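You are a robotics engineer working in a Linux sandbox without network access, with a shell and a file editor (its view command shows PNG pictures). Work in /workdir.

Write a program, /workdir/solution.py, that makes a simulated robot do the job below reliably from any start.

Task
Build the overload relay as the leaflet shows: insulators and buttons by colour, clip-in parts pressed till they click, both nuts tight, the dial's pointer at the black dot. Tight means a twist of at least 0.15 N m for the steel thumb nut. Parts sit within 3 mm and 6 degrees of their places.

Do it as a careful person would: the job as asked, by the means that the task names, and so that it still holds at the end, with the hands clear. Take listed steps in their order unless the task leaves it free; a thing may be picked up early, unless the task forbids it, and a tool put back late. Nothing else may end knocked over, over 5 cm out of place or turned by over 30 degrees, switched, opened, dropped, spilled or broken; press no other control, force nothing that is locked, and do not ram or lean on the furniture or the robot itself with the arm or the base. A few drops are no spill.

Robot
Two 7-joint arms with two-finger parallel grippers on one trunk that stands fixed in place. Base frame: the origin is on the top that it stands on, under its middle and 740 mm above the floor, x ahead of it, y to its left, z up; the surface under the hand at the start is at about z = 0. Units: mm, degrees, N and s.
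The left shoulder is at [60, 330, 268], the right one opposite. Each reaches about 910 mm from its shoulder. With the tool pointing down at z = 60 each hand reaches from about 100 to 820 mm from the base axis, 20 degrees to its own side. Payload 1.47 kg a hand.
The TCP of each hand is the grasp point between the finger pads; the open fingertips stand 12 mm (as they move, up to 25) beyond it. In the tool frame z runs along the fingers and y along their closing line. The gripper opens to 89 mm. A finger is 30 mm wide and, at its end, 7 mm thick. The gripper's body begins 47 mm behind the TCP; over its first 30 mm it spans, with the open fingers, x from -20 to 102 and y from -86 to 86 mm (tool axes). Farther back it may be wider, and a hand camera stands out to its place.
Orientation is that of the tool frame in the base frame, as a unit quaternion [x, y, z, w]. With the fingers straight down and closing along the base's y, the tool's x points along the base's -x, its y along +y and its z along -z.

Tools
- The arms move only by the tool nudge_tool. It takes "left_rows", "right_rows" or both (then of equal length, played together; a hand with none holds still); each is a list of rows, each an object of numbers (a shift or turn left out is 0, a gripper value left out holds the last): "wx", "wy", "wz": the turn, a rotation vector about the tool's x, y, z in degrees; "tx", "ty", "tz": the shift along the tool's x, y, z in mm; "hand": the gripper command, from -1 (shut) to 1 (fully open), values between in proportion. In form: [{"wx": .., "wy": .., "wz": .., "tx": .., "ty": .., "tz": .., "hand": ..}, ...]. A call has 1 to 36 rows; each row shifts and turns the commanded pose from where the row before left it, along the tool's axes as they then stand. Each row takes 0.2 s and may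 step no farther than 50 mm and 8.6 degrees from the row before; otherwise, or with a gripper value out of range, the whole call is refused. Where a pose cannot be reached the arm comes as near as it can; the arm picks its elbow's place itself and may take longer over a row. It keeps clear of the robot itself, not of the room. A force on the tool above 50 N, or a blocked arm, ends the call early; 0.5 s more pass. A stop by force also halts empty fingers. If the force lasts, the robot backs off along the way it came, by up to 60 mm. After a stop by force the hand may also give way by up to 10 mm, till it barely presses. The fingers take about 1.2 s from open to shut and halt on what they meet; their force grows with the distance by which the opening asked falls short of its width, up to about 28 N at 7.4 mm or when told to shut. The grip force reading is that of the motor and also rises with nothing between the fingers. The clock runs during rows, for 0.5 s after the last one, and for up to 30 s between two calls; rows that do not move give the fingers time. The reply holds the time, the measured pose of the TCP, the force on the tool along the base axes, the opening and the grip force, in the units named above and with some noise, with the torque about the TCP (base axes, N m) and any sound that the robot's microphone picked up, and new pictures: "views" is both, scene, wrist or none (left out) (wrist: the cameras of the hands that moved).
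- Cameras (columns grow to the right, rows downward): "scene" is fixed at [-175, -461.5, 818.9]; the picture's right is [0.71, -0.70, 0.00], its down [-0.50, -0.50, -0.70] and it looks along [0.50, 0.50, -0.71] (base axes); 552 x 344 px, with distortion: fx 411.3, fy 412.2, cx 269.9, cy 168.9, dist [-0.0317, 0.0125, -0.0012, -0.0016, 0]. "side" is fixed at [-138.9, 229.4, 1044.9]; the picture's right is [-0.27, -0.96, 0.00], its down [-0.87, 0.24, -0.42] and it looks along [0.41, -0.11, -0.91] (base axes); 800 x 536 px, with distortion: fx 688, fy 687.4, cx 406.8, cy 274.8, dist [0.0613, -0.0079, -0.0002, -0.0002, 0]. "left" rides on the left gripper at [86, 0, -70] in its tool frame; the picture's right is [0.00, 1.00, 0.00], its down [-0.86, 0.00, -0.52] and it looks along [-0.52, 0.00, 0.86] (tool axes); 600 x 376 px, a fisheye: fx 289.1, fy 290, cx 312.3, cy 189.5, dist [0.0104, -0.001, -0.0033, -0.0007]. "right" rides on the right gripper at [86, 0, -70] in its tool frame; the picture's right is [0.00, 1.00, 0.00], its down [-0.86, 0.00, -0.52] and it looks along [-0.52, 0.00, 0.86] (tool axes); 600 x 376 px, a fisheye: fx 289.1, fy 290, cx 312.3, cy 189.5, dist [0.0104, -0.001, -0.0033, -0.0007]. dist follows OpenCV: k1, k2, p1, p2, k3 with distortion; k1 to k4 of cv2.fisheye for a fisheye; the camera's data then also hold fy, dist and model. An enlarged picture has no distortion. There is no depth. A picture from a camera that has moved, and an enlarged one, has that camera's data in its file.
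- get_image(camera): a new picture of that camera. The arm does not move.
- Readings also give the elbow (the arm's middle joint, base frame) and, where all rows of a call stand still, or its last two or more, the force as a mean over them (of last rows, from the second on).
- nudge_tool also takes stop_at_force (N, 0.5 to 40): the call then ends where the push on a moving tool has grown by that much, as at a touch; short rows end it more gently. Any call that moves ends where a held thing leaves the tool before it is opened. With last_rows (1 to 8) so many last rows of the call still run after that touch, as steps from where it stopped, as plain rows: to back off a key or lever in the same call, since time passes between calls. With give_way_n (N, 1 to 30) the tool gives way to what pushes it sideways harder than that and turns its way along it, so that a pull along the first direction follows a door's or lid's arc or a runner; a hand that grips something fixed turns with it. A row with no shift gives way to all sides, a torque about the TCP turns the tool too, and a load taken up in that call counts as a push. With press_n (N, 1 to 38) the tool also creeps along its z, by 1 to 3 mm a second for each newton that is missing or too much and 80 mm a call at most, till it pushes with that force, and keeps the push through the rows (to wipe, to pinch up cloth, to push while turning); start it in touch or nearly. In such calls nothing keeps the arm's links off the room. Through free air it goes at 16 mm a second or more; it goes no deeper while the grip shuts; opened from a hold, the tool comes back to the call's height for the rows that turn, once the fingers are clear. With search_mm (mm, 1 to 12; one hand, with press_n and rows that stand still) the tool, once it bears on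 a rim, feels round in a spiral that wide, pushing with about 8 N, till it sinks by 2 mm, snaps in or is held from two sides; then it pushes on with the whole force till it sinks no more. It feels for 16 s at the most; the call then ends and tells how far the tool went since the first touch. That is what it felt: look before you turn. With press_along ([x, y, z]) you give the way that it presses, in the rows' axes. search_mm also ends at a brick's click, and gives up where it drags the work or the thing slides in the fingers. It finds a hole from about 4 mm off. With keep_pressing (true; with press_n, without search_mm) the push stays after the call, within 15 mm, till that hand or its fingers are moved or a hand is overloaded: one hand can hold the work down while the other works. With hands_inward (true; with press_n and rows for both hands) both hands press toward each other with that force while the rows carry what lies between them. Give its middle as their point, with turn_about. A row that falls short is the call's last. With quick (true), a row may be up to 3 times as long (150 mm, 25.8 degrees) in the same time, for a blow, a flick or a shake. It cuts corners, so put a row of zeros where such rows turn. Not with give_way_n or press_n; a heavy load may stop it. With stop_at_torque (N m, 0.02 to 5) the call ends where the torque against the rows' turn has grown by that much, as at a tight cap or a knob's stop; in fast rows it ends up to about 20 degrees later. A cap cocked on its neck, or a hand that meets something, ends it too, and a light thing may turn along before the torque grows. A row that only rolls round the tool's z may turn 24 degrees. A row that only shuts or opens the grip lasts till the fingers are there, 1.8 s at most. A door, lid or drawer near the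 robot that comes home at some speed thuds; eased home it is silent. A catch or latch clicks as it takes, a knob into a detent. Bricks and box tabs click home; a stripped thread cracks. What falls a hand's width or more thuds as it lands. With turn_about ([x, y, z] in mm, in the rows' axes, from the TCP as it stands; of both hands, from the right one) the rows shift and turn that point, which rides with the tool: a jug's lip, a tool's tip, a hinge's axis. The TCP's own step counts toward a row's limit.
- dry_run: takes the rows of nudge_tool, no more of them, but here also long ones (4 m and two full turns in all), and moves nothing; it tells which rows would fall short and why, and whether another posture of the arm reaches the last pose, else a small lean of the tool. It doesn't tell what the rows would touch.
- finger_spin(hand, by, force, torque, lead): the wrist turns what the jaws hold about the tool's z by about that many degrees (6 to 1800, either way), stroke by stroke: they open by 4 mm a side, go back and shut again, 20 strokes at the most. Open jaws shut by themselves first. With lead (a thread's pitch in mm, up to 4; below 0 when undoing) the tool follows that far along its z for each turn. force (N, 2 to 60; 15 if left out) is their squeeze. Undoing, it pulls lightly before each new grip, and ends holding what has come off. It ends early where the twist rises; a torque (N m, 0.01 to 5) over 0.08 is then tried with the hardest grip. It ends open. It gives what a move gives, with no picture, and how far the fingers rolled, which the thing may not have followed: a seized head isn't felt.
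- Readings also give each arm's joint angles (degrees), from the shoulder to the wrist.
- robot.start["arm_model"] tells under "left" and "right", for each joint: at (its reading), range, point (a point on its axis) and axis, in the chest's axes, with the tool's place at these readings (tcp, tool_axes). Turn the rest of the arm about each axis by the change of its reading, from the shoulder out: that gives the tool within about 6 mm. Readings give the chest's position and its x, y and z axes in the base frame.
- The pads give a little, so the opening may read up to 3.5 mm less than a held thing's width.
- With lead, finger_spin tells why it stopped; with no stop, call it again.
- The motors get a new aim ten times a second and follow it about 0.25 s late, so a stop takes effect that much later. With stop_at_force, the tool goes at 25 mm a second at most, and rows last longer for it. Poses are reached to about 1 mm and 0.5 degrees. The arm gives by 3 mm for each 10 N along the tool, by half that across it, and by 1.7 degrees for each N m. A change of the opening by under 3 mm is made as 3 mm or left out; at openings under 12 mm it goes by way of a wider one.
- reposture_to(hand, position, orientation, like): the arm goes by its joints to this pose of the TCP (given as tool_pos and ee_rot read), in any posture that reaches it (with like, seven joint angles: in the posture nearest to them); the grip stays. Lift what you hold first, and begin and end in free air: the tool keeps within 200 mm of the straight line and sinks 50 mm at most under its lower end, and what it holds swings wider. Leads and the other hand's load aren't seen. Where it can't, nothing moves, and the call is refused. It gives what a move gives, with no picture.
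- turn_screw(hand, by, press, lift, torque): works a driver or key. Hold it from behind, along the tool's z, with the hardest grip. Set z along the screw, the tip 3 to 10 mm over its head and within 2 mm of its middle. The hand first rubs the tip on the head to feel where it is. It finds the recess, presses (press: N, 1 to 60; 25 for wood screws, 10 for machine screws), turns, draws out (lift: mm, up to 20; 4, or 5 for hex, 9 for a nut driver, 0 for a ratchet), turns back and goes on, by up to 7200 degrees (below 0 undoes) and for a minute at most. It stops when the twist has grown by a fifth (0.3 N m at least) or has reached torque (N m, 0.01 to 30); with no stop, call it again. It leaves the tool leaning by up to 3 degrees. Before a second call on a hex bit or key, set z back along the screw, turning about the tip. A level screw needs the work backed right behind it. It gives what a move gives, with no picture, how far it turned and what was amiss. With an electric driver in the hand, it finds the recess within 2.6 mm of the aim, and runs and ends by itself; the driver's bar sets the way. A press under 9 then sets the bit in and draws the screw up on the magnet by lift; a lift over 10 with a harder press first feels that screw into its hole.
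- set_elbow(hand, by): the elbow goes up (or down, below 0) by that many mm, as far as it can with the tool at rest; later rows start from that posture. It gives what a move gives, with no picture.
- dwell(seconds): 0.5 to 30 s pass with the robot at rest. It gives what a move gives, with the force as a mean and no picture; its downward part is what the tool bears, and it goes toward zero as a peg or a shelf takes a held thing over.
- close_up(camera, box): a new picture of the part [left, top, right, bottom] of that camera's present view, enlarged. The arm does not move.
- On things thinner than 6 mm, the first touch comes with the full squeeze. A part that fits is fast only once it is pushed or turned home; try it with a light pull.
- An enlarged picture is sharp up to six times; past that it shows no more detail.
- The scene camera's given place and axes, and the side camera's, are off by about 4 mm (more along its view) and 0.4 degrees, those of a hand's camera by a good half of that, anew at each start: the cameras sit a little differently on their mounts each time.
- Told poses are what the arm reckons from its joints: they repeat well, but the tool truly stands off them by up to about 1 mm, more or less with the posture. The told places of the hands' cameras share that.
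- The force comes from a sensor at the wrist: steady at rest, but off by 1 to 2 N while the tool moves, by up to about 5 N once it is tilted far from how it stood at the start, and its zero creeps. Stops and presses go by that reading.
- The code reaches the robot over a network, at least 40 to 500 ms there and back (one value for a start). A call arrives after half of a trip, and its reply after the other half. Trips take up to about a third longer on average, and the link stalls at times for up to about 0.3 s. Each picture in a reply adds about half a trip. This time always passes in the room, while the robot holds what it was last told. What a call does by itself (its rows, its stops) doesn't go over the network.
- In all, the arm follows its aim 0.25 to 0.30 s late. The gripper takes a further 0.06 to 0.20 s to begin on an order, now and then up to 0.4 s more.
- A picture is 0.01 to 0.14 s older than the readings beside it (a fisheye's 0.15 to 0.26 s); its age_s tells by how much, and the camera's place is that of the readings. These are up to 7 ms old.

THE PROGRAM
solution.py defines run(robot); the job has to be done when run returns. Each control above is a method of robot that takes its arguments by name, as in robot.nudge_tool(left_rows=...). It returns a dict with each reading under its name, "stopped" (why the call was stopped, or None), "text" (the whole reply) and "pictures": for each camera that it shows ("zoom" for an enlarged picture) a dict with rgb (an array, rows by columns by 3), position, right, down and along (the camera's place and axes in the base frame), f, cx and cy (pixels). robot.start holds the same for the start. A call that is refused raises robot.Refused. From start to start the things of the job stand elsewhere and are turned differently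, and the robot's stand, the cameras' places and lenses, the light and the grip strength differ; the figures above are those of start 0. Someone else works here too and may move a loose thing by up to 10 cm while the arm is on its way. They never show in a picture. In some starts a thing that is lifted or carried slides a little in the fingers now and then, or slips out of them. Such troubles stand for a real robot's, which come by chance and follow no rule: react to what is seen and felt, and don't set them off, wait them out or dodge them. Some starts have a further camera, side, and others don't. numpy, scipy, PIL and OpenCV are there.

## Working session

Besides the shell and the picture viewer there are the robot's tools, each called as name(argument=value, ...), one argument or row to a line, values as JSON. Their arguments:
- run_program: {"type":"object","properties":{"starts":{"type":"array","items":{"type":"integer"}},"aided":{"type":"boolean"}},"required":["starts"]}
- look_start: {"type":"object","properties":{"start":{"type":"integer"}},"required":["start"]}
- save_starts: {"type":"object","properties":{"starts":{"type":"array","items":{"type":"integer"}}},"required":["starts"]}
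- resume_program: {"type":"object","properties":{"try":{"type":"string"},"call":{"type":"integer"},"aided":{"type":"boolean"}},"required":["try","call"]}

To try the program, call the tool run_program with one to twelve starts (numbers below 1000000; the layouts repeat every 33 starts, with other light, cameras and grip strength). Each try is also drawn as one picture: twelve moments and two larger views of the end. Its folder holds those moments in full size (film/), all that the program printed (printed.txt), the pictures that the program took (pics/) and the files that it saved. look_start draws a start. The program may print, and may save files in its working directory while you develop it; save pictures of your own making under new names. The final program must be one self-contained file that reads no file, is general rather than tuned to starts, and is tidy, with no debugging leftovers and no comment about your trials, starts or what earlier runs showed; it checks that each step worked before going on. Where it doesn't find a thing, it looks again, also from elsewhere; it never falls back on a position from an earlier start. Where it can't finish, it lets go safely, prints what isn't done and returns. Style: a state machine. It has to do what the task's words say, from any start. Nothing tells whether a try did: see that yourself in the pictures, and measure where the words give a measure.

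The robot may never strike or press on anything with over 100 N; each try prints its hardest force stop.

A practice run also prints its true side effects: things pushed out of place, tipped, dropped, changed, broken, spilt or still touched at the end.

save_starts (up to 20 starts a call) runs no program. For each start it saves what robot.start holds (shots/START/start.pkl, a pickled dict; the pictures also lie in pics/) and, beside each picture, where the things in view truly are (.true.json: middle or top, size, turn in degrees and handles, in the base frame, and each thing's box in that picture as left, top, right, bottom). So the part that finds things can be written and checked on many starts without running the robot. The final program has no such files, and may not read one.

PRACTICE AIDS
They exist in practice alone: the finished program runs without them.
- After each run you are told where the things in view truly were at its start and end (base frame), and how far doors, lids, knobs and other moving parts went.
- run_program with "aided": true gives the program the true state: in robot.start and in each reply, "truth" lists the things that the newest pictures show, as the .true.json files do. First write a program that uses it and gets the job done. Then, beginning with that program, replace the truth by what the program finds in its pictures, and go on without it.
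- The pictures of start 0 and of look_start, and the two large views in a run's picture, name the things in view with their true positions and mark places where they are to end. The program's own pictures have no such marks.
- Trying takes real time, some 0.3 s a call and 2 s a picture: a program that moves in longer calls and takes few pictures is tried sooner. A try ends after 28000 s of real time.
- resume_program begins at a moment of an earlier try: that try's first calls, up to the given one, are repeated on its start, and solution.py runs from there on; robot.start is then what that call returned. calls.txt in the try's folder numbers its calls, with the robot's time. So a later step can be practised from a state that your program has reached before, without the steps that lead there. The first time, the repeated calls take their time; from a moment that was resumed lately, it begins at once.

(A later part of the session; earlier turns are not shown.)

```bash
cd /workdir && cat src/s1_geom.py src/s2_shape.py src/s3_models.py src/s3_parts.py
```

```text
"""Builds the overload relay of the leaflet with two arms.

The hand cameras are calibrated on the fixture, the parts are found by fitting their
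shapes to the pictures, and a state machine takes each part from the table to its seat.
"""
import itertools

import cv2
import numpy as np
from scipy.optimize import least_squares
from scipy.spatial.transform import Rotation

HANDS = ("left", "right")
X, Y, Z = np.eye(3)


# ---------------------------------------------------------------------------------------
# Geometry. A pose is a 4 x 4 matrix; lengths are in mm and angles in degrees.
# ---------------------------------------------------------------------------------------

def unit(v):
    v = np.asarray(v, float)
    return v / np.maximum(np.linalg.norm(v, axis=-1, keepdims=True), 1e-12)


def dots(a, b):
    return np.einsum("...i,...i->...", a, b)


def wrap(angle):
    return (angle + 180.0) % 360.0 - 180.0


def shift(x=0.0, y=0.0, z=0.0):
    pose = np.eye(4)
    pose[:3, 3] = x, y, z
    return pose


def turn(x=0.0, y=0.0, z=0.0):
    """The pose that turns by a rotation vector."""
    pose = np.eye(4)
    pose[:3, :3] = cv2.Rodrigues(np.radians([x, y, z]))[0]
    return pose


def step(six):
    return shift(*six[:3]) @ turn(*six[3:])


def inverse(pose):
    out = np.eye(4)
    out[:3, :3] = pose[:3, :3].T
    out[:3, 3] = -pose[:3, :3].T @ pose[:3, 3]
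    return out


def apply(pose, points):
    return np.asarray(points, float) @ pose[:3, :3].T + pose[:3, 3]


def turn_of(pose):
    return Rotation.from_matrix(pose[:3, :3]).as_rotvec(degrees=True)


def apart(a, b):
    """The distance and the angle between two poses."""
    cosine = (np.sum(a[:3, :3] * b[:3, :3]) - 1) / 2
    return np.linalg.norm(a[:3, 3] - b[:3, 3]), np.degrees(np.arccos(np.clip(cosine, -1, 1)))


def between(a, b, share):
    pose = a @ turn(*(share * turn_of(inverse(a) @ b)))
    pose[:3, 3] = a[:3, 3] + share * (b[:3, 3] - a[:3, 3])
    return pose


def heading(v):
    return np.degrees(np.arctan2(v[1], v[0]))


def angle_between(a, b):
    return np.degrees(np.arccos(np.clip(unit(a) @ unit(b), -1, 1)))


# ---------------------------------------------------------------------------------------
# Shapes: boxes and cylinders, with the edges that a camera sees of them
# ---------------------------------------------------------------------------------------

class Solid:
    """A box or an upright cylinder with rounded edges. Of no height, it is a mark on a face."""

    def __init__(self, is_round, size, heights, at, colour, rounding, edges):
        self.is_round, self.colour, self.rounding, self.edges = is_round, colour, rounding, edges
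        self.centre = np.array([*at, np.mean(heights)], float)
        self.half = np.array([*size, heights[1] - heights[0]], float) / 2
        self.is_mark = self.half[2] == 0

    def edge_samples(self, spacing):
        """Rows of point, tangent and the two normals that meet there, on the unrounded core."""
        half = np.maximum(self.half - self.rounding, 0)
        ends = (1,) if self.is_mark else (1, -1)
        rows = []

        def along(length):
            count = max(2, int(round(2 * length / spacing)))
            return (np.arange(count) + 0.5) / count * 2 * length - length

        if self.is_round:
            count = max(10, int(2 * np.pi * half[0] / spacing))
            for end, angle in itertools.product(ends, (np.arange(count) + 0.5) * 2 * np.pi / count):
                out = np.array([np.cos(angle), np.sin(angle), 0])
                if ("t" if end > 0 else "b") in self.edges:
                    rows.append((out * half[0] + end * half[2] * Z, np.cross(Z, out), end * Z, out))
            if "s" in self.edges and not self.is_mark:
                rows += [(z * Z, side * Z, 0 * Z, 0 * Z) for z in along(half[2]) for side in (1, -1)]
        else:
            for end, side, (a, b) in itertools.product(ends, (1, -1), ((X, Y), (Y, X))):
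                if ("t" if end > 0 else "b") in self.edges:
                    rows += [(s * a + half * (side * b + end * Z), a, end * Z, side * b) for s in along(half @ a)]
            if "s" in self.edges and not self.is_mark:
                for i, j in itertools.product((1, -1), (1, -1)):
                    rows += [(half * (i, j, 0) + z * Z, Z, i * X, j * Y) for z in along(half[2])]
        rows = np.array(rows, float).reshape(-1, 4, 3)
        rows[:, 0] += self.centre
        return rows

    def entry(self, eye, rays, shrink=0.0):
        """Where each ray from the eye enters the solid, in lengths of the ray; inf if it misses."""
        start, half = eye - self.centre, np.maximum(self.half - shrink, 0.01)
        rays = np.where(np.abs(rays) < 1e-9, 1e-9, rays)
        low, high = (-half - start) / rays, (half - start) / rays
        near, far = np.minimum(low, high), np.maximum(low, high)
        if self.is_round:
            a = rays[:, 0] ** 2 + rays[:, 1] ** 2
            b = rays[:, :2] @ start[:2]
            square = b * b - a * (start[:2] @ start[:2] - half[0] ** 2)
            root = np.sqrt(np.maximum(square, 0))
            near, far = np.maximum((-b - root) / a, near[:, 2]), np.minimum((-b + root) / a, far[:, 2])
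        else:
            near, far = near.max(1), far.min(1)
        return np.where((near < far) & (far > 0), near, np.inf)

    def distance(self, points):
        """How far points lie outside the solid (below 0: inside)."""
        q = np.abs(points - self.centre)
        if self.is_round:
            q = np.stack([np.hypot(q[..., 0], q[..., 1]), q[..., 2]], -1) - self.half[1:]
        else:
            q = q - self.half
        return np.linalg.norm(np.maximum(q, 0), axis=-1) + np.minimum(q.max(-1), 0)


def box(width, depth, z0, z1, colour=None, at=(0, 0), rounding=0.0, edges="tbs"):
    """edges tells which are looked for in pictures: those of the top, the bottom, the sides."""
    return Solid(False, (width, depth), (z0, z1), at, colour, rounding, edges)


def cylinder(diameter, z0, z1, colour=None, at=(0, 0), rounding=0.0, edges="tbs"):
    return Solid(True, (diameter, diameter), (z0, z1), at, colour, rounding, edges)


class Shape:
    """Solids joined to one thing; leeway is how much more room than its size it is given."""

    def __init__(self, solids, spacing=2.0, leeway=0.0):
        self.solids, self.leeway = solids, leeway
        self.bodies = [s for s in solids if not s.is_mark]
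        samples = [s.edge_samples(spacing) for s in solids]
        self.owner = np.concatenate([np.full(len(rows), k) for k, rows in enumerate(samples)]).astype(int)
        self.point, self.tangent, self.first, self.second = np.concatenate(samples).transpose(1, 0, 2)
        self.is_flank = ~self.first.any(1)
        self.is_mark = np.array([s.is_mark for s in solids])[self.owner]
        self.radius = np.where(self.is_flank, np.array([s.half[0] for s in solids])[self.owner],
                               np.array([s.rounding for s in solids])[self.owner])
        self.low = np.min([s.centre - s.half for s in solids], 0)
        self.high = np.max([s.centre + s.half for s in solids], 0)
        self.corners = np.array(list(itertools.product(*zip(self.low, self.high))))
        self.centre = (self.low + self.high) / 2
        self.reach = np.linalg.norm(self.high - self.low) / 2

    def outline(self, eye):
        """The edge points that face an eye, and their numbers."""
        sight = unit(self.point - eye)
        facing = -np.stack([dots(self.first, sight), dots(self.second, sight)])
        across = unit(np.cross(self.tangent, sight))
        middle = unit(self.first + self.second)
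        across[dots(across, middle) < 0] *= -1
        rim = (facing.max(0) > 0) & (facing.min(0) < 0.02)
        crease = (facing.min(0) > 0.15) & (self.radius < 0.45)
        keep = np.where(self.is_mark, facing[0] > 0.2, rim | crease | self.is_flank)
        keep &= np.abs(dots(self.tangent, sight)) < 0.95
        points = self.point + self.radius[:, None] * np.where(crease[:, None], middle, across)
        return points[keep], np.flatnonzero(keep)

    def hides(self, eye, points, grow=0.0):
        rays = points - eye
        hidden = np.zeros(len(points), bool)
        for solid in self.bodies:
            hidden |= solid.entry(eye, rays, 0.1 + 0.45 * solid.rounding - grow) < 1
        return hidden

    def first_hit(self, eye, points):
        """The number of the solid that an eye sees toward each point; -1 where it sees none."""
        rays = points - eye
        depths = np.array([s.entry(eye, rays, 0.15 * s.rounding) for s in self.solids])
        return np.where(np.isfinite(depths.min(0)), depths.argmin(0), -1)

    def distance(self, points):
        return np.min([s.distance(points) for s in self.bodies], 0)

    def lowest(self, pose):
        """The height of its lowest point."""
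        up = pose[2, :3]
        depths = [s.half[0] * np.hypot(*up[:2]) + s.half[2] * abs(up[2]) if s.is_round else s.half @ np.abs(up)
                  for s in self.bodies]
        return pose[2, 3] + min(s.centre @ up - depth for s, depth in zip(self.bodies, depths))

    def balls(self):
        """Rows of centre and radius that roughly fill its bounding box."""
        radius = max(5.0, np.min(self.high - self.low) / 2)
        inner = np.maximum((self.high - self.low) / 2 - 0.7 * radius, 0)
        axes = [np.linspace(-h, h, int(1.5 * h / radius) + 2) for h in inner]
        return np.array([(*(self.centre + p), radius) for p in itertools.product(*axes)])


# ---------------------------------------------------------------------------------------
# The bench and the parts. The bench frame lies on the table under the fixture's middle,
# x to the right, y toward the wall. A part's frame lies under its middle, as it is built in.
# ---------------------------------------------------------------------------------------

SIDES = (-1, 1)
POLES = (-40.0, 0.0, 40.0)
PHASES = ("red", "yellow", "blue")
STEMS = (-26.0, -3.0, 24.0)
STEM_COLOURS = ("red", "blue", "brass")
STUDS = (-55.0, 55.0)
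PIN_ROW, HEATER_ROW, STUD_ROW = -43.0, -6.5, 34.0
FLOOR = 15.0
TABLE_LOW, TABLE_HIGH = np.array([-615, -385]), np.array([615, 425])


def plate(width, depth, height):
    corners = [(i * (width / 2 - 7), j * (depth / 2 - 7)) for i in SIDES for j in SIDES]
    return ([box(width, depth, 0, height, "cream", rounding=1.0)]
            + [cylinder(7.5, height + 0.2, height + 0.2, "grey", at) for at in corners])


FIXTURE = Shape(
    plate(184, 156, 10)
    + [box(145, 121, 10, 15, "cream", edges=""), box(132, 108, 10, 15.2, "black", edges=""),
       box(132.1, 84.2, 10, 36.1, "black", (0, 12), 0.8, "t"),
       box(126.1, 41.1, 36, 36, "black", (0, HEATER_ROW)), box(126.1, 34, 36, 36, "black", (0, STUD_ROW))]
    + [cylinder(15.9, 15, 27.4, "black", (u, PIN_ROW), 0.8, "ts") for u in POLES]
    + [box(8.15, 18.15, 15.4, 15.4, colour, (u + 14, PIN_ROW)) for u, colour in zip(POLES, PHASES)]
    + [cylinder(11.3, 15, 62, "black", (u, STUD_ROW), 0.5, "ts") for u in STUDS]
    + [cylinder(6.05, 62, 74.7, "grey", (u, STUD_ROW), 1.0, "ts") for u in STUDS], 3.0)
PIN_STAND = Shape(plate(136, 76, 8)
                  + [cylinder(16, 8, 20, "cream", (u, 20), 0.5, "ts") for u in (-44, 0, 44)]
                  + [cylinder(7, 8, 18, "cream", (u, -20), 0.5, "ts") for u in (-44, 0, 44)], 3.0)
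BARRIER_STAND = Shape(plate(96, 68, 8) + [box(11, 34, 8, 18, "cream", (u, 0), edges="") for u in (-22, 22)], 3.0)
PIN_STAND_AT, BARRIER_STAND_AT = shift(195, -58), shift(-290, 82)
LEAFLET = Shape([box(420, 300, -3, 0, "white", (0, 150), edges="")], leeway=8)
LEAFLET_LEAN = shift(z=2) @ turn(x=60)
ARM_PLATE = Shape([box(160, 160, -10, 0, "black", (-12, 0))], 3.0)
ARM_FOOT = Shape([cylinder(128, 0, 12, edges=""), cylinder(94, 0, 150, edges=""), box(44, 56, 10, 60, at=(-68, 0), edges="")])
MAST_FOOT = Shape([cylinder(110, -10, 36, edges=""), cylinder(84, 0, 105, edges=""),
                   box(184, 58, 100, 120, at=(-21, 0), edges="")], leeway=4)
MAST = Shape([cylinder(42, 0, 900, edges="")], leeway=8)
MAST_AT = shift(1, 0, 110) @ turn(y=-14.5)

BARRIER = Shape([box(3, 40, 0, 34, "rust", rounding=0.6)], 1.5)
HEATER = Shape([box(24, 20.1, 0, 10, "white", rounding=1.0), box(6.2, 16.2, 10, 35, "copper", rounding=0.5, edges="t"),
                box(1.6, 12, 35, 42.5, "steel", edges="s"), box(1.5, 9, 42.5, 44, "steel", edges="t")]
               + [box(6.7, 16.8, z - 0.9, z + 0.9, "copper", rounding=0.3) for z in 12.7 + 3.215 * np.arange(7)]
               + [cylinder(4.8, 10.1, 10.1, "brass", (8 * i, 0)) for i in SIDES], 1.5)
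TRIP_BAR = Shape([box(104, 20, 0, 8, "white")] + [box(4, 13.2, 8, 8, "black", (u, 0)) for u in POLES])
BLOCK = Shape([box(72, 24, 0, 36, "grey", rounding=1.0), box(4.1, 7.8, 0.2, 8, "grey", (38.05, 0), 0.3)]
              + [cylinder(9, 36, 44, colour, (u, 0), 0.2, "ts") for u, colour in zip(STEMS, STEM_COLOURS)]
              + [cylinder(5.45, 44, 59, colour, (u, 0), 1.5, "ts") for u, colour in zip(STEMS, STEM_COLOURS)]
              + [box(7.95, 24.4, 25, 32.9, "brass", (u, 0)) for u in (-27, -9, 9, 27)])
PIN = Shape([cylinder(8, 0, 14, "copper", rounding=1.5, edges="bs"), cylinder(13, 14, 20, "copper", rounding=0.2),
             cylinder(8, 20, 53.7, "copper", rounding=1.5, edges="ts")], 1.0)
COVER = Shape([box(132, 84, 0, 29, "grey", edges="tb"), box(78, 26, 29, 39, "grey", (3, -15), 1.0, "ts"),
               box(71.3, 20, 39.2, 39.2, "white", (3, -15)), cylinder(4.4, 29.1, 29.1, "black", (24, 37.5))]
              + [cylinder(7.2, 29, 29, "black", (u, 22)) for u in STUDS]
              + [cylinder(9, 29, 29, "black", (u, 22)) for u in STEMS])
NUT = Shape([cylinder(21.3, 2, 12, "steel"), cylinder(12, 0, 2, "steel", edges=""), cylinder(8.15, 12, 12, "black")], 1.0)
INSULATORS = {colour: Shape([cylinder(12.8, 0, 24, colour, rounding=0.4), cylinder(10.4, 24, 24, colour),
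                             cylinder(8.6, 24.01, 24.01, "black", edges="")], 1.0) for colour in PHASES}
BUTTONS = {colour: Shape([cylinder(14.6, 0, 12.5, colour, rounding=1.0)], 1.0) for colour in STEM_COLOURS[:2]}
DIAL = Shape([cylinder(22, 0, 14, "white"), cylinder(20, 14, 15, "white", edges="t"), box(2, 8.5, 15.3, 15.3, "black", (0, 5.5))], 1.0)


def fingertip(gap):
    """How far the fingertips stand beyond the TCP at an opening."""
    return np.sqrt(53 ** 2 - (gap / 2 - 9.5) ** 2) - 28


def hand_shape(gap):
    """What of the hand can hide something from its own camera."""
    tip = fingertip(gap)
    solids = [box(60, 104, -150, -47, at=(5, 0), edges="")]
    for side in SIDES:
        solids += [box(32, 6.5, tip - 42, tip, at=(0, side * (gap / 2 + 3.25)), edges=""),
                   box(24, 12.5, tip - 42, tip - 10, at=(0, side * (gap / 2 + 6.25)), edges=""),
                   box(32, 20, tip - 80, tip - 39, at=(0, side * (gap / 2 + 10)), edges=""),
                   box(22, 52, tip - 90, tip - 48, at=(0, side * (gap / 2 + 26)), edges="")]
    return Shape(solids)


def hand_balls(gap):
    """Rows of centre and radius that fill the hand, in the tool frame."""
    tip, half = fingertip(gap), gap / 2
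    finger = ([(x, half + 3, tip - z, 3) for x in np.linspace(-13, 13, 7) for z in (3, 8)]
              + [(x, half + 6.3, tip - z, 6.3) for x in (-10, 0, 10) for z in (15, 22, 29, 36)]
              + [(x, half + 10.5, tip - 46, 8) for x in (-8, 8)]
              + [(0, half + 25, tip - 60, 11), (0, half + 38, tip - 75, 15)])
    body = ([(x, y, -60, 13) for x in (-11, 5, 21) for y in np.linspace(-39, 39, 5)]
            + [(3, y, -85, 31) for y in (-23, 0, 23)] + [(1, y, -120, 38) for y in (-14, 14)]
            + [(-45, y, z, 16) for y in (-8, 8) for z in (-93, -110)]
            + [(92, 0, -82, 19), (72, 0, -100, 10), (55, 0, -112, 10)])
    return np.concatenate([finger, np.array(finger) * (1, -1, 1, 1), body])


# ---------------------------------------------------------------------------------------
# The kinds of parts: how they lie, how they are taken and where they go
# ---------------------------------------------------------------------------------------

def spun(attitude, period, pitch=12):
    return [turn(z=angle) @ attitude for angle in np.arange(0, max(period, 1), pitch)]


UPRIGHT = np.eye(4)


class Kind:
    def __init__(self, name, shape, tint, count, attitudes):
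        self.name, self.shape, self.tint, self.count, self.attitudes = name, shape, tint, count, attitudes


class Thing:
    def __init__(self, kind, pose, merit):
        self.kind, self.pose, self.merit = kind, pose, merit

    @property
    def name(self):
        return self.kind.name

    @property
    def centre(self):
        return apply(self.pose, self.kind.shape.centre)

    @property
    def weight(self):
        return (self.merit - 0.3) * self.kind.shape.reach ** 0.3


KINDS = ([Kind("barrier", BARRIER, "rust", 2, [spun(UPRIGHT, 180), spun(turn(y=90), 180)]),
          Kind("heater", HEATER, "copper", 3, [spun(UPRIGHT, 180), spun(turn(x=95), 360)]),
          Kind("trip bar", TRIP_BAR, "white", 1, [spun(UPRIGHT, 180, 6)]),
          Kind("contact block", BLOCK, "red", 1, [spun(attitude, 360, 8) for attitude in (UPRIGHT, turn(x=90), turn(x=-90))]),
          Kind("copper pin", PIN, "copper", 3, [[UPRIGHT], spun(turn(x=93), 360)])]
         + [Kind(f"{colour} insulator", shape, colour, 1, [[UPRIGHT], spun(turn(x=90), 180, 15)]) for colour, shape in INSULATORS.items()]
         + [Kind("cover", COVER, "grey", 1, [spun(UPRIGHT, 360, 6)]),
            Kind("thumb nut", NUT, "steel", 2, [[UPRIGHT]])]
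         + [Kind(f"{colour} button", shape, colour, 1, [[UPRIGHT]]) for colour, shape in BUTTONS.items()]
         + [Kind("dial", DIAL, "white", 1, [spun(UPRIGHT, 360, 15)])])
```

```bash
cd /workdir && cat src/s4_vision.py src/s5_find.py src/s9_sight.py
```

```text
# ---------------------------------------------------------------------------------------
# Pictures, and fitting shapes to their edges
# ---------------------------------------------------------------------------------------

class View:
    """A picture with its camera. A hand camera's place is corrected by its mount's error."""

    def __init__(self, picture, tool=None, gap=None, mount=None):
        self.rgb = picture["rgb"]
        self.size = np.array(self.rgb.shape[1::-1])
        self.focal = np.array([picture["f"], picture.get("fy", picture["f"])])
        self.middle = np.array([picture["cx"], picture["cy"]]) - 0.5
        self.model, self.dist = picture.get("model"), picture.get("dist")
        self.tool, self.gap = tool, gap
        self.white = self.arm_balls = None
        self.told = shift(*picture["position"])
        axes = np.array([picture["right"], picture["down"], picture["along"]]).T
        self.told[:3, :3] = Rotation.from_matrix(axes).as_matrix()
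        self.camera = self.told if mount is None else self.corrected(mount)
        self.tone = cv2.GaussianBlur(np.sqrt(self.rgb.astype(np.float32) + 12), (0, 0), 0.8)

    def corrected(self, mount):
        axes = self.tool[:3, :3]
        camera = turn(*(axes @ mount[3:])) @ self.told
        camera[:3, 3] = self.told[:3, 3] + axes @ mount[:3]
        return camera

    @property
    def eye(self):
        return self.camera[:3, 3]

    def project(self, points, camera=None):
        v = apply(inverse(self.camera if camera is None else camera), points)
        if self.model == "fisheye":
            theta = np.arctan2(np.hypot(v[..., 0], v[..., 1]), v[..., 2])[..., None]
            square = np.minimum(theta, 1.4) ** 2
            flat = unit(v[..., :2]) * theta * np.polyval([*self.dist[::-1], 1], square)
        else:
            flat = v[..., :2] / np.maximum(v[..., 2:], 1.0)
        return flat * self.focal + self.middle

    def rays(self, pixels):
        flat = (np.asarray(pixels, float) - self.middle) / self.focal
        return np.concatenate([flat, np.ones_like(flat[..., :1])], -1) @ self.camera[:3, :3].T

    def on_level(self, pixels, height):
        rays = self.rays(pixels)
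        return self.eye + rays * ((height - self.eye[2]) / np.minimum(rays[..., 2:], -1e-3))

    def inside(self, pixels, border=2):
        return np.all((pixels >= border) & (pixels <= self.size - 1 - border), -1)

    def visible_edges(self, shape, pose, blockers=(), most=2000):
        """A shape's visible edge points (its own frame), their numbers, pixels and normals."""
        eye = apply(inverse(pose), self.eye)
        points, numbers = (rows[::len(rows) // most + 1] for rows in shape.outline(eye))
        world = apply(pose, points)
        pixels = self.project(world)
        keep = self.inside(pixels, 4)
        keep[keep] = ~shape.hides(eye, points[keep])
        for other, other_pose in blockers:
            back = inverse(other_pose)
            keep[keep] = ~other.hides(apply(back, self.eye), apply(back, world[keep]), 0.7)
        ahead = self.project(apply(pose, points[keep] + 0.2 * shape.tangent[numbers[keep]]))
        normals = unit(ahead - pixels[keep])[:, ::-1] * (1, -1)
        return points[keep], numbers[keep], pixels[keep], normals

    def slopes(self, pixels, normals, span):
        """The contrast across edges, at whole pixels from -span to span along their normals."""
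        offsets = np.arange(-span - 1, span + 2)
        grid = (pixels[:, None] + offsets[:, None] * normals[:, None]).astype(np.float32)
        sideways = (normals[:, None, ::-1] * (1, -1)).astype(np.float32)
        tone = sum(cv2.remap(self.tone, grid + k * sideways, None, cv2.INTER_LINEAR,
                             borderMode=cv2.BORDER_REPLICATE) for k in (-1.5, 0, 1.5)) / 3
        return np.linalg.norm(tone[:, 2:] - tone[:, :-2], axis=2) / 2

    def nearest_edges(self, pixels, normals, span):
        """For each point: how far along its normal the picture has an edge, and how surely."""
        slope = self.slopes(pixels, normals, span + 1)
        before, here, after = slope[:, :-2], slope[:, 1:-1], slope[:, 2:]
        offsets = np.arange(-span, span + 1)
        merit = np.where((here >= before) & (here > after), here / (here + 0.35), 0)
        best = np.argmax(merit * np.exp(-0.6 * (offsets / span) ** 2), 1)
        rows = np.arange(len(best))
        a, b, c = before[rows, best], here[rows, best], after[rows, best]
        fine = np.clip(0.5 * (c - a) / np.maximum(2 * b - a - c, 1e-6), -0.5, 0.5)
        return offsets[best] + fine, np.clip((b - 0.08) / 0.2, 0, 1) * (merit[rows, best] > 0)


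class Match:
    """Edge points of a shape, paired with the nearest edges of one picture."""

    def __init__(self, view, shape, pose, blockers, reach):
        self.view = view
        self.points, self.numbers, pixels, self.normals = view.visible_edges(shape, pose, blockers)
        self.scale = view.focal[0] / np.linalg.norm(apply(pose, shape.centre) - view.eye)
        self.span = int(np.clip(np.ceil(reach * self.scale), 2, 50))
        self.offsets = self.trust = np.zeros(0)
        if len(pixels):
            self.offsets, self.trust = view.nearest_edges(pixels, self.normals, self.span)
        self.found = pixels + self.offsets[:, None] * self.normals

    def misfit(self, pose, camera=None):
        return dots(self.view.project(apply(pose, self.points), camera) - self.found, self.normals)


def robust_solve(misfit, start, matches, slack=1.0):
    """Gauss-Newton with Tukey weights, for unknowns that are expected within 1 of zero."""
    trust = np.concatenate([m.trust for m in matches])
    limit = np.concatenate([np.full(len(m.trust), slack * m.span) for m in matches])
    base = misfit(start)
    slope = np.stack([(misfit(start + 0.01 * e) - base) / 0.01 for e in np.eye(len(start))], 1)
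    change = np.zeros(len(start))
    for tighten in (2.0, 1.2, 0.8, 0.6, 0.6):
        ratio = (base + slope @ change) / (limit * tighten)
        weight = trust * np.maximum(1 - ratio ** 2, 0) ** 2 / (0.5 * limit) ** 2
        normal = (slope.T * weight) @ slope + np.eye(len(start))
        change = -np.linalg.solve(normal, (slope.T * weight) @ base + start)
    return start + change


# ---------------------------------------------------------------------------------------
# Finding the fixture and the leaflet, and calibrating the hand cameras
# ---------------------------------------------------------------------------------------

CREAM = (1.03, 1.0, 0.87)
REDNESS = {"table": 70, "cream": 190, "black": 35, "grey": 125, "red": 150, "yellow": 165, "blue": 45}


class Ortho:
    """What a picture shows of a level square, as if seen from straight above."""

    def __init__(self, view, middle, half, cell):
        self.view, self.cell = view, cell
        count = 2 * int(half / cell) + 1
        self.origin = np.asarray(middle, float) - (count // 2 * cell, count // 2 * cell, 0)
        self.points = self.grid((0, 0), (count, count))
        pixels = view.project(self.points).astype(np.float32)
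        blur = max(0.4 * cell * view.focal[0] / np.linalg.norm(middle - view.eye), 0.6)
        self.rgb = cv2.remap(cv2.GaussianBlur(view.rgb.astype(np.float32), (0, 0), blur), pixels, None, cv2.INTER_LINEAR)
        self.seen = view.inside(pixels, 1)

    def grid(self, low, high):
        rows, columns = np.mgrid[low[0]:high[0], low[1]:high[1]]
        return self.origin + self.cell * np.stack([rows, columns, 0 * rows], -1)

    def drawing(self, shape, pose, border=0):
        """Which solid of a shape each cell round it shows, and the first of these cells."""
        rays = apply(pose, shape.corners) - self.view.eye
        shadow = self.view.eye + rays * (self.origin[2] - self.view.eye[2]) / rays[:, 2:]
        cells = (shadow - self.origin)[:, :2] / self.cell
        low, high = np.floor(cells.min(0)).astype(int) - border, np.ceil(cells.max(0)).astype(int) + border + 1
        back = inverse(pose)
        hit = shape.first_hit(apply(back, self.view.eye), apply(back, self.grid(low, high).reshape(-1, 3)))
        return hit.reshape(high - low), low

    def best_place(self, scores, low, pose):
        """The highest score of a drawing slid over the square, and the pose that goes with it."""
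        cell = np.unravel_index(scores.argmax(), scores.shape)
        return scores[cell], shift(*(cell - low) * self.cell) @ pose


def spot_fixture(view, guess, half, cell, turns):
    """Where round a guess the picture is most like the fixture, and how like it (0 to 1)."""
    ortho = Ortho(view, guess[:3, 3], half, cell)
    tone = np.sqrt(np.where(ortho.seen, ortho.rgb[..., 0], REDNESS["table"]))
    tones = np.sqrt(np.array([REDNESS[s.colour] for s in FIXTURE.solids] + [REDNESS["table"]], np.float32))
    found = []
    for angle in turns:
        pose = guess @ turn(z=angle)
        hit, low = ortho.drawing(FIXTURE, pose, 2)
        near = cv2.dilate((hit >= 0).astype(np.float32), np.ones((5, 5)))
        drawn = cv2.GaussianBlur(tones[hit], (0, 0), 0.7)
        drawn = (drawn - np.average(drawn, weights=near)) * near
        total, squares, product = (cv2.matchTemplate(a, b, cv2.TM_CCORR)
                                   for a, b in ((tone, near), (tone ** 2, near), (tone, drawn)))
        scatter = np.sqrt(np.maximum(squares - total ** 2 / near.sum(), near.sum()))
        found.append(ortho.best_place(product / scatter / np.linalg.norm(drawn), low, pose))
    return max(found, key=lambda item: item[0])


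def fit_pose(views, shape, pose, spread, reaches, blockers=()):
    """The pose at which a shape's edges lie on those of the pictures, and the share that do."""
    pivot = shift(*shape.centre)

    def moved(change):
        return pose @ pivot @ step(spread @ change) @ inverse(pivot)

    change = np.zeros(spread.shape[1])
    for reach in reaches:
        matches = [Match(view, shape, moved(change), blockers, reach) for view in views]
        change = robust_solve(lambda x: np.concatenate([m.misfit(moved(x)) for m in matches]), change, matches)
    return moved(change), agreement(views, shape, moved(change), blockers)


def agreement(views, shape, pose, blockers=()):
    """The share of a shape's visible edge points at which the pictures do have an edge."""
    matches = [Match(view, shape, pose, blockers, 0.8) for view in views]
    hits = np.concatenate([m.trust * (np.abs(m.offsets) < max(0.3 * m.scale, 0.8)) for m in matches])
    return hits.sum() / max(len(hits), 12)


def level_spread(pose, sideways, upward, tilt, swivel):
    """How far a pose may be off, for a thing whose height and tilt are better known than the rest."""
    return np.kron(np.eye(2), pose[:3, :3].T) @ np.diag([sideways, sideways, upward, tilt, tilt, swivel])


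def locate_fixture(view, guess):
    """The fixture's pose in an enlarged picture of it, and the share of its edges that are there."""
    _, pose = spot_fixture(view, guess, 360, 3.0, np.arange(-4, 5, 2))
    pose, _ = fit_pose([view], FIXTURE, pose, level_spread(pose, 8, 8, 0.05, 3), (6, 5, 4, 3))
    return fit_pose([view], FIXTURE, pose, level_spread(pose, 8, 8, 0.5, 3), (2, 1.2, 0.8, 0.8))


def calibrate(views, poses):
    """A camera mount's error and the fixture's true pose, from where each picture puts it."""
    spread = np.array([3, 3, 4, 0.3, 0.3, 0.3, 20, 20, 20, 0.1, 0.1, 5])
    level = shift(*poses[0][:3, 3]) @ turn(z=heading(poses[0][:, 0]))

    def misfit(change):
        mount, move = np.split(spread * change, 2)
        errors = [inverse(level @ step(move)) @ view.corrected(mount) @ inverse(view.camera) @ pose
                  for view, pose in zip(views, poses)]
        return np.concatenate([change] + [np.r_[error[:3, 3] / 0.3, turn_of(error) / 0.06] for error in errors])

    mount, move = np.split(spread * least_squares(misfit, np.zeros(12), loss="soft_l1", f_scale=2).x, 2)
    return mount, level @ step(move)


def white_of(views, poses):
    """The colour that white has in a camera's pictures, from the fixture's cream plate."""
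    rim = [(u, v, 10) for u in (-82, 82) for v in range(-50, 51, 10)] + [(u, -69, 10) for u in range(-70, 71, 10)]
    pixels = [np.clip(view.project(apply(pose, rim)), 0, view.size - 1).astype(int) for view, pose in zip(views, poses)]
    colours = np.concatenate([view.rgb[at[:, 1], at[:, 0]] for view, at in zip(views, pixels)]) + 1.0
    return np.median(colours / colours[:, 1:2], 0) / CREAM


def find_leaflet(views, bench):
    """The pose of the leaflet's foot: where a sheet's rim is pale and what lies round it is not."""
    along = np.linspace(0.05, 0.95, 10)
    rim = np.array([(420 * s - 210, y, 0) for s in along for y in (0, 300)]
                   + [(x, 300 * s, 0) for s in along for x in (-210, 210)])
    outward = np.array([-Y, Y] * 10 + [-X, X] * 10)
    probes = apply(LEAFLET_LEAN, np.array([rim - 9 * outward, rim + 9 * outward]))
    feet = np.array([bench @ shift(u, v) @ turn(z=yaw) for u in range(-180, 181, 12)
                     for v in range(110, 271, 10) for yaw in np.arange(-17.5, 18, 2.5)])
    points = np.einsum("nij,abj->nabi", feet[:, :3, :3], probes) + feet[:, None, None, :3, 3]
    score = np.zeros(len(feet))
    for view in views:
        pale = np.log(cv2.GaussianBlur(view.rgb.min(2), (0, 0), 1.0) + 8.0)
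        pixels = view.project(points)
        columns, rows = np.moveaxis(np.clip(np.round(pixels), 0, view.size - 1).astype(int), -1, 0)
        contrast = pale[rows[:, 0], columns[:, 0]] - pale[rows[:, 1], columns[:, 1]]
        score += (np.clip(contrast / 0.4, -1, 1) * view.inside(pixels).all(1)).mean(1)
    return feet[score.argmax()], score.max() / len(views)


# ---------------------------------------------------------------------------------------
# Finding loose parts: edges that nothing known explains are matched with the parts' outlines
# ---------------------------------------------------------------------------------------

COARSE = 4
BEARINGS = 12


def tints(rgb, white):
    """For each colour name: which pixels could be of it."""
    red, green, blue = np.moveaxis(np.log((rgb + 4.0) / white), -1, 0)
    warm, cold = red - green, blue - green
    plain = (np.abs(warm) < 0.3) & (np.abs(cold) < 0.3)
    golden = (cold < -0.45) & (warm < 0.45)
    return {"red": (warm > 0.55) & (cold > -0.45), "rust": (warm > 0.5) & (cold > -0.45),
            "copper": (warm > 0.2) & (cold < -0.12), "blue": (cold > 0.33) & (warm < -0.33),
            "yellow": golden, "brass": golden, "white": plain, "grey": plain, "steel": plain}


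def pixel_grid(view, stride):
    return np.stack(np.meshgrid(*[np.arange(stride // 2, n, stride) for n in view.size]), -1)


def behind_arms(view, rays, depths):
    """Which rays meet an arm before they are that many times as long."""
    offsets = view.arm_balls[:, :3] - view.eye
    along = np.clip(rays @ offsets.T / dots(rays, rays)[:, None], 0, depths[:, None])
    square = dots(offsets, offsets) - 2 * along * (rays @ offsets.T) + along ** 2 * dots(rays, rays)[:, None]
    return (square < (view.arm_balls[:, 3] + 8) ** 2).any(1)


def colour_share(view, shape, pose, blockers=()):
    """The share of a shape's picture that has the colour it should have, over its colours."""
    corners = view.project(apply(pose, shape.corners))
    pixels = np.stack(np.meshgrid(*np.linspace(corners.min(0), corners.max(0), 40).T), -1).reshape(-1, 2)
    pixels = pixels[view.inside(pixels)]
    points = view.eye + unit(view.rays(pixels)) * np.linalg.norm(apply(pose, shape.centre) - view.eye)
    hit = shape.first_hit(apply(inverse(pose), view.eye), apply(inverse(pose), points))
    for other, other_pose in blockers:
        hit[other.hides(apply(inverse(other_pose), view.eye), apply(inverse(other_pose), points), 0.7)] = -1
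    names = np.array([s.colour for s in shape.solids] + [""])[hit]
    columns, rows = np.round(pixels).astype(int).T
    shares = [(fits[names == name].mean(), np.sqrt(np.sum(names == name)))
              for name, fits in tints(view.tone[rows, columns] ** 2 - 12, view.white).items() if name in names]
    return np.average([s for s, _ in shares], weights=[w for _, w in shares]) if shares else 0.0


class Search:
    """The search of one picture for loose parts."""

    def __init__(self, view, world, known):
        self.view, self.world = view, world
        self.bodies = world.fittings() + [(thing.kind.shape, thing.pose) for thing in known]
        self.bodies.append((hand_shape(view.gap), view.tool))
        smooth = cv2.GaussianBlur(view.tone, (0, 0), 0.7)
        across, down = (cv2.Sobel(smooth, cv2.CV_32F, *order, scale=125) for order in ((1, 0), (0, 1)))
        strength = np.hypot(across, down)
        least = max(85.0, 3.5 * float(np.median(strength.max(2))))
        edges = cv2.Canny(across.astype(np.int16), down.astype(np.int16), least, 2 * least, L2gradient=True) > 0
        bearing = np.arctan2(2 * dots(across, down), dots(across, across) - dots(down, down))
        self.nearness = np.array([
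            cv2.distanceTransform(np.uint8(~(edges & (np.cos(bearing - 2 * np.pi * k / BEARINGS) > 0.72))), cv2.DIST_L2, 3)
            for k in range(BEARINGS)])
        self.tints = tints(smooth ** 2 - 12, view.white)
        self.unexplained = edges & self.bare()

    def bare(self):
        """The pixels that should show the bare table, or the bare top of a plate."""
        view, bench = self.view, self.world.bench
        pixels = pixel_grid(view, COARSE)
        rays = view.rays(pixels.reshape(-1, 2))
        depth = (bench[2, 3] - view.eye[2]) / np.minimum(rays[:, 2], -1e-3)
        spots = apply(inverse(bench), view.eye + rays * depth[:, None])[:, :2]
        ground = np.all((spots > TABLE_LOW) & (spots < TABLE_HIGH), 1).astype(int)
        plates = [shape.solids[0] for shape, _ in self.world.plates()]
        for shape, pose in in_sight(view, self.bodies):
            eye, local = apply(inverse(pose), view.eye), rays @ pose[:3, :3]
            for solid in shape.solids:
                entry = solid.entry(eye, local, -shape.leeway)
                nearer = entry < depth
                depth[nearer] = entry[nearer]
                on_top = eye[2] + local[nearer, 2] * entry[nearer] > solid.centre[2] + solid.half[2] - 0.1
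                ground[nearer] = 2 * on_top * (solid in plates)
        ground[behind_arms(view, rays, depth)] = 0
        bare = sum(cv2.erode(np.uint8(ground.reshape(pixels.shape[:2]) == k), np.ones((3, 3))) for k in (1, 2))
        return cv2.resize(bare, tuple(view.size), interpolation=cv2.INTER_NEAREST) > 0

    def things(self, kinds):
        """All parts of these kinds that the picture shows, beyond those that are known."""
        view, level = self.view, self.world.bench[2, 3] + 10
        scale = view.focal[0] / np.linalg.norm(view.on_level(view.middle, level) - view.eye)
        disc = cv2.getStructuringElement(cv2.MORPH_ELLIPSE, (2 * int(2.5 * scale) + 1,) * 2)
        found = []
        while self.unexplained.any():
            _, labels = cv2.connectedComponents(cv2.dilate(np.uint8(self.unexplained), disc))
            sizes = np.bincount(labels[self.unexplained])
            if sizes.max() < 14 * scale:
                break
            patch = labels == sizes.argmax()
            thing = self.explain(patch, scale, kinds)
            if thing is not None:
                found.append(thing)
                self.bodies.append((thing.kind.shape, thing.pose))
                covered = np.zeros(patch.shape, np.uint8)
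                hull = cv2.convexHull(np.int32(view.project(apply(thing.pose, thing.kind.shape.point))))
                covered = cv2.dilate(cv2.fillConvexPoly(covered, hull, 1), disc) > 0
                patch = covered if (covered & self.unexplained).sum() > 5 * scale else patch
            self.unexplained &= ~patch
        return found

    def explain(self, patch, scale, kinds):
        """The part that accounts best for a patch of the picture, if any does."""
        view = self.view
        pixels = np.argwhere(patch)[:, ::-1]
        low, high = pixels.min(0), pixels.max(0)
        extent = np.linalg.norm(high - low) / scale
        spot = view.on_level((low + high) / 2, self.world.bench[2, 3] + 10)
        blockers = in_front(view, self.bodies, spot, extent / 2 + 30)
        guesses = []
        for kind in kinds:
            if extent > 0.8 * kind.shape.reach and np.sum(self.tints[kind.tint] & patch) > 15 * scale ** 2:
                for level, attitudes in itertools.product(self.world.levels(spot, extent / 2 + 8), kind.attitudes):
                    tried = [self.slide(kind.shape, attitude, level, low, high, scale) for attitude in attitudes]
                    guesses += [(*guess, kind, level) for guess in sorted(tried, key=lambda guess: -guess[0])[:2]]
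        best = None
        for _, pose, kind, level in sorted(guesses, key=lambda guess: -guess[0])[:8]:
            pose, share = fit_pose([view], kind.shape, pose, level_spread(pose, 3, 0.7, 1, 8), (2.5, 1.5, 1.0), blockers)
            colour = colour_share(view, kind.shape, pose, blockers)
            thing = Thing(kind, pose, share * min(colour / 0.6, 1))
            thing.debug = (_, share, colour)
            supported = np.any(np.abs(self.world.levels(thing.centre, 3) - level) < 1)
            free = all(shape.distance(apply(inverse(at), thing.centre)) > 1 for shape, at in blockers)
            if supported and free and thing.merit > 0.5 and (best is None or thing.weight > best.weight):
                best = thing
        return best

    def slide(self, shape, attitude, level, low, high, scale):
        """Where on a patch a shape's outline meets the most edges, and how well it does."""
        view = self.view
        pose = shift(z=level - shape.lowest(attitude)) @ attitude
        height = apply(pose, shape.centre)[2]
        middle = (low + high) // 2
        pose = shift(*(view.on_level(middle, height) - apply(pose, shape.centre))) @ pose
        _, _, pixels, normals = view.visible_edges(shape, pose, most=120)
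        if len(pixels) < 10:
            return 0.0, pose
        stride = max(int(scale * (0.7 + shape.reach / 40)), 1)
        room = np.abs((high - low) / 2 - 0.6 * shape.reach * scale) + (0.3 * shape.reach + 2) * scale
        moves = np.stack(np.meshgrid(*[np.arange(-r, r + 1, stride) for r in room.astype(int)]), -1).reshape(-1, 2)
        columns, rows = np.clip(np.round(pixels).astype(int)[:, None] + moves, 0, view.size - 1).T
        bearings = np.round(np.arctan2(normals[:, 1], normals[:, 0]) * BEARINGS / np.pi).astype(int) % BEARINGS
        scores = np.maximum(1 - self.nearness[bearings, rows, columns] / (2.5 * stride), 0).mean(1)
        move = view.on_level(middle + moves[scores.argmax()], height) - view.on_level(middle, height)
        return (scores.max() - 0.2) * shape.reach ** 0.25, shift(*move) @ pose


def in_front(view, bodies, point, radius):
    """Those bodies that may hide something within a radius of a point."""
    ray = point - view.eye
    offsets = np.array([apply(pose, shape.centre) for shape, pose in bodies]) - view.eye
    aside = np.linalg.norm(offsets - np.clip(offsets @ ray / (ray @ ray), 0, 1)[:, None] * ray, axis=1)
    return [body for body, distance in zip(bodies, aside) if distance < body[0].reach + radius]


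def in_sight(view, bodies):
    """Those bodies that may show in a picture."""
    cone = np.arctan(np.linalg.norm(view.size / 2 / view.focal))
    local = apply(inverse(view.camera), [apply(pose, shape.centre) for shape, pose in bodies])
    aside = np.hypot(local[:, 0], local[:, 1]) * np.cos(cone) - local[:, 2] * np.sin(cone)
    return [body for body, distance in zip(bodies, aside) if distance < body[0].reach]
```

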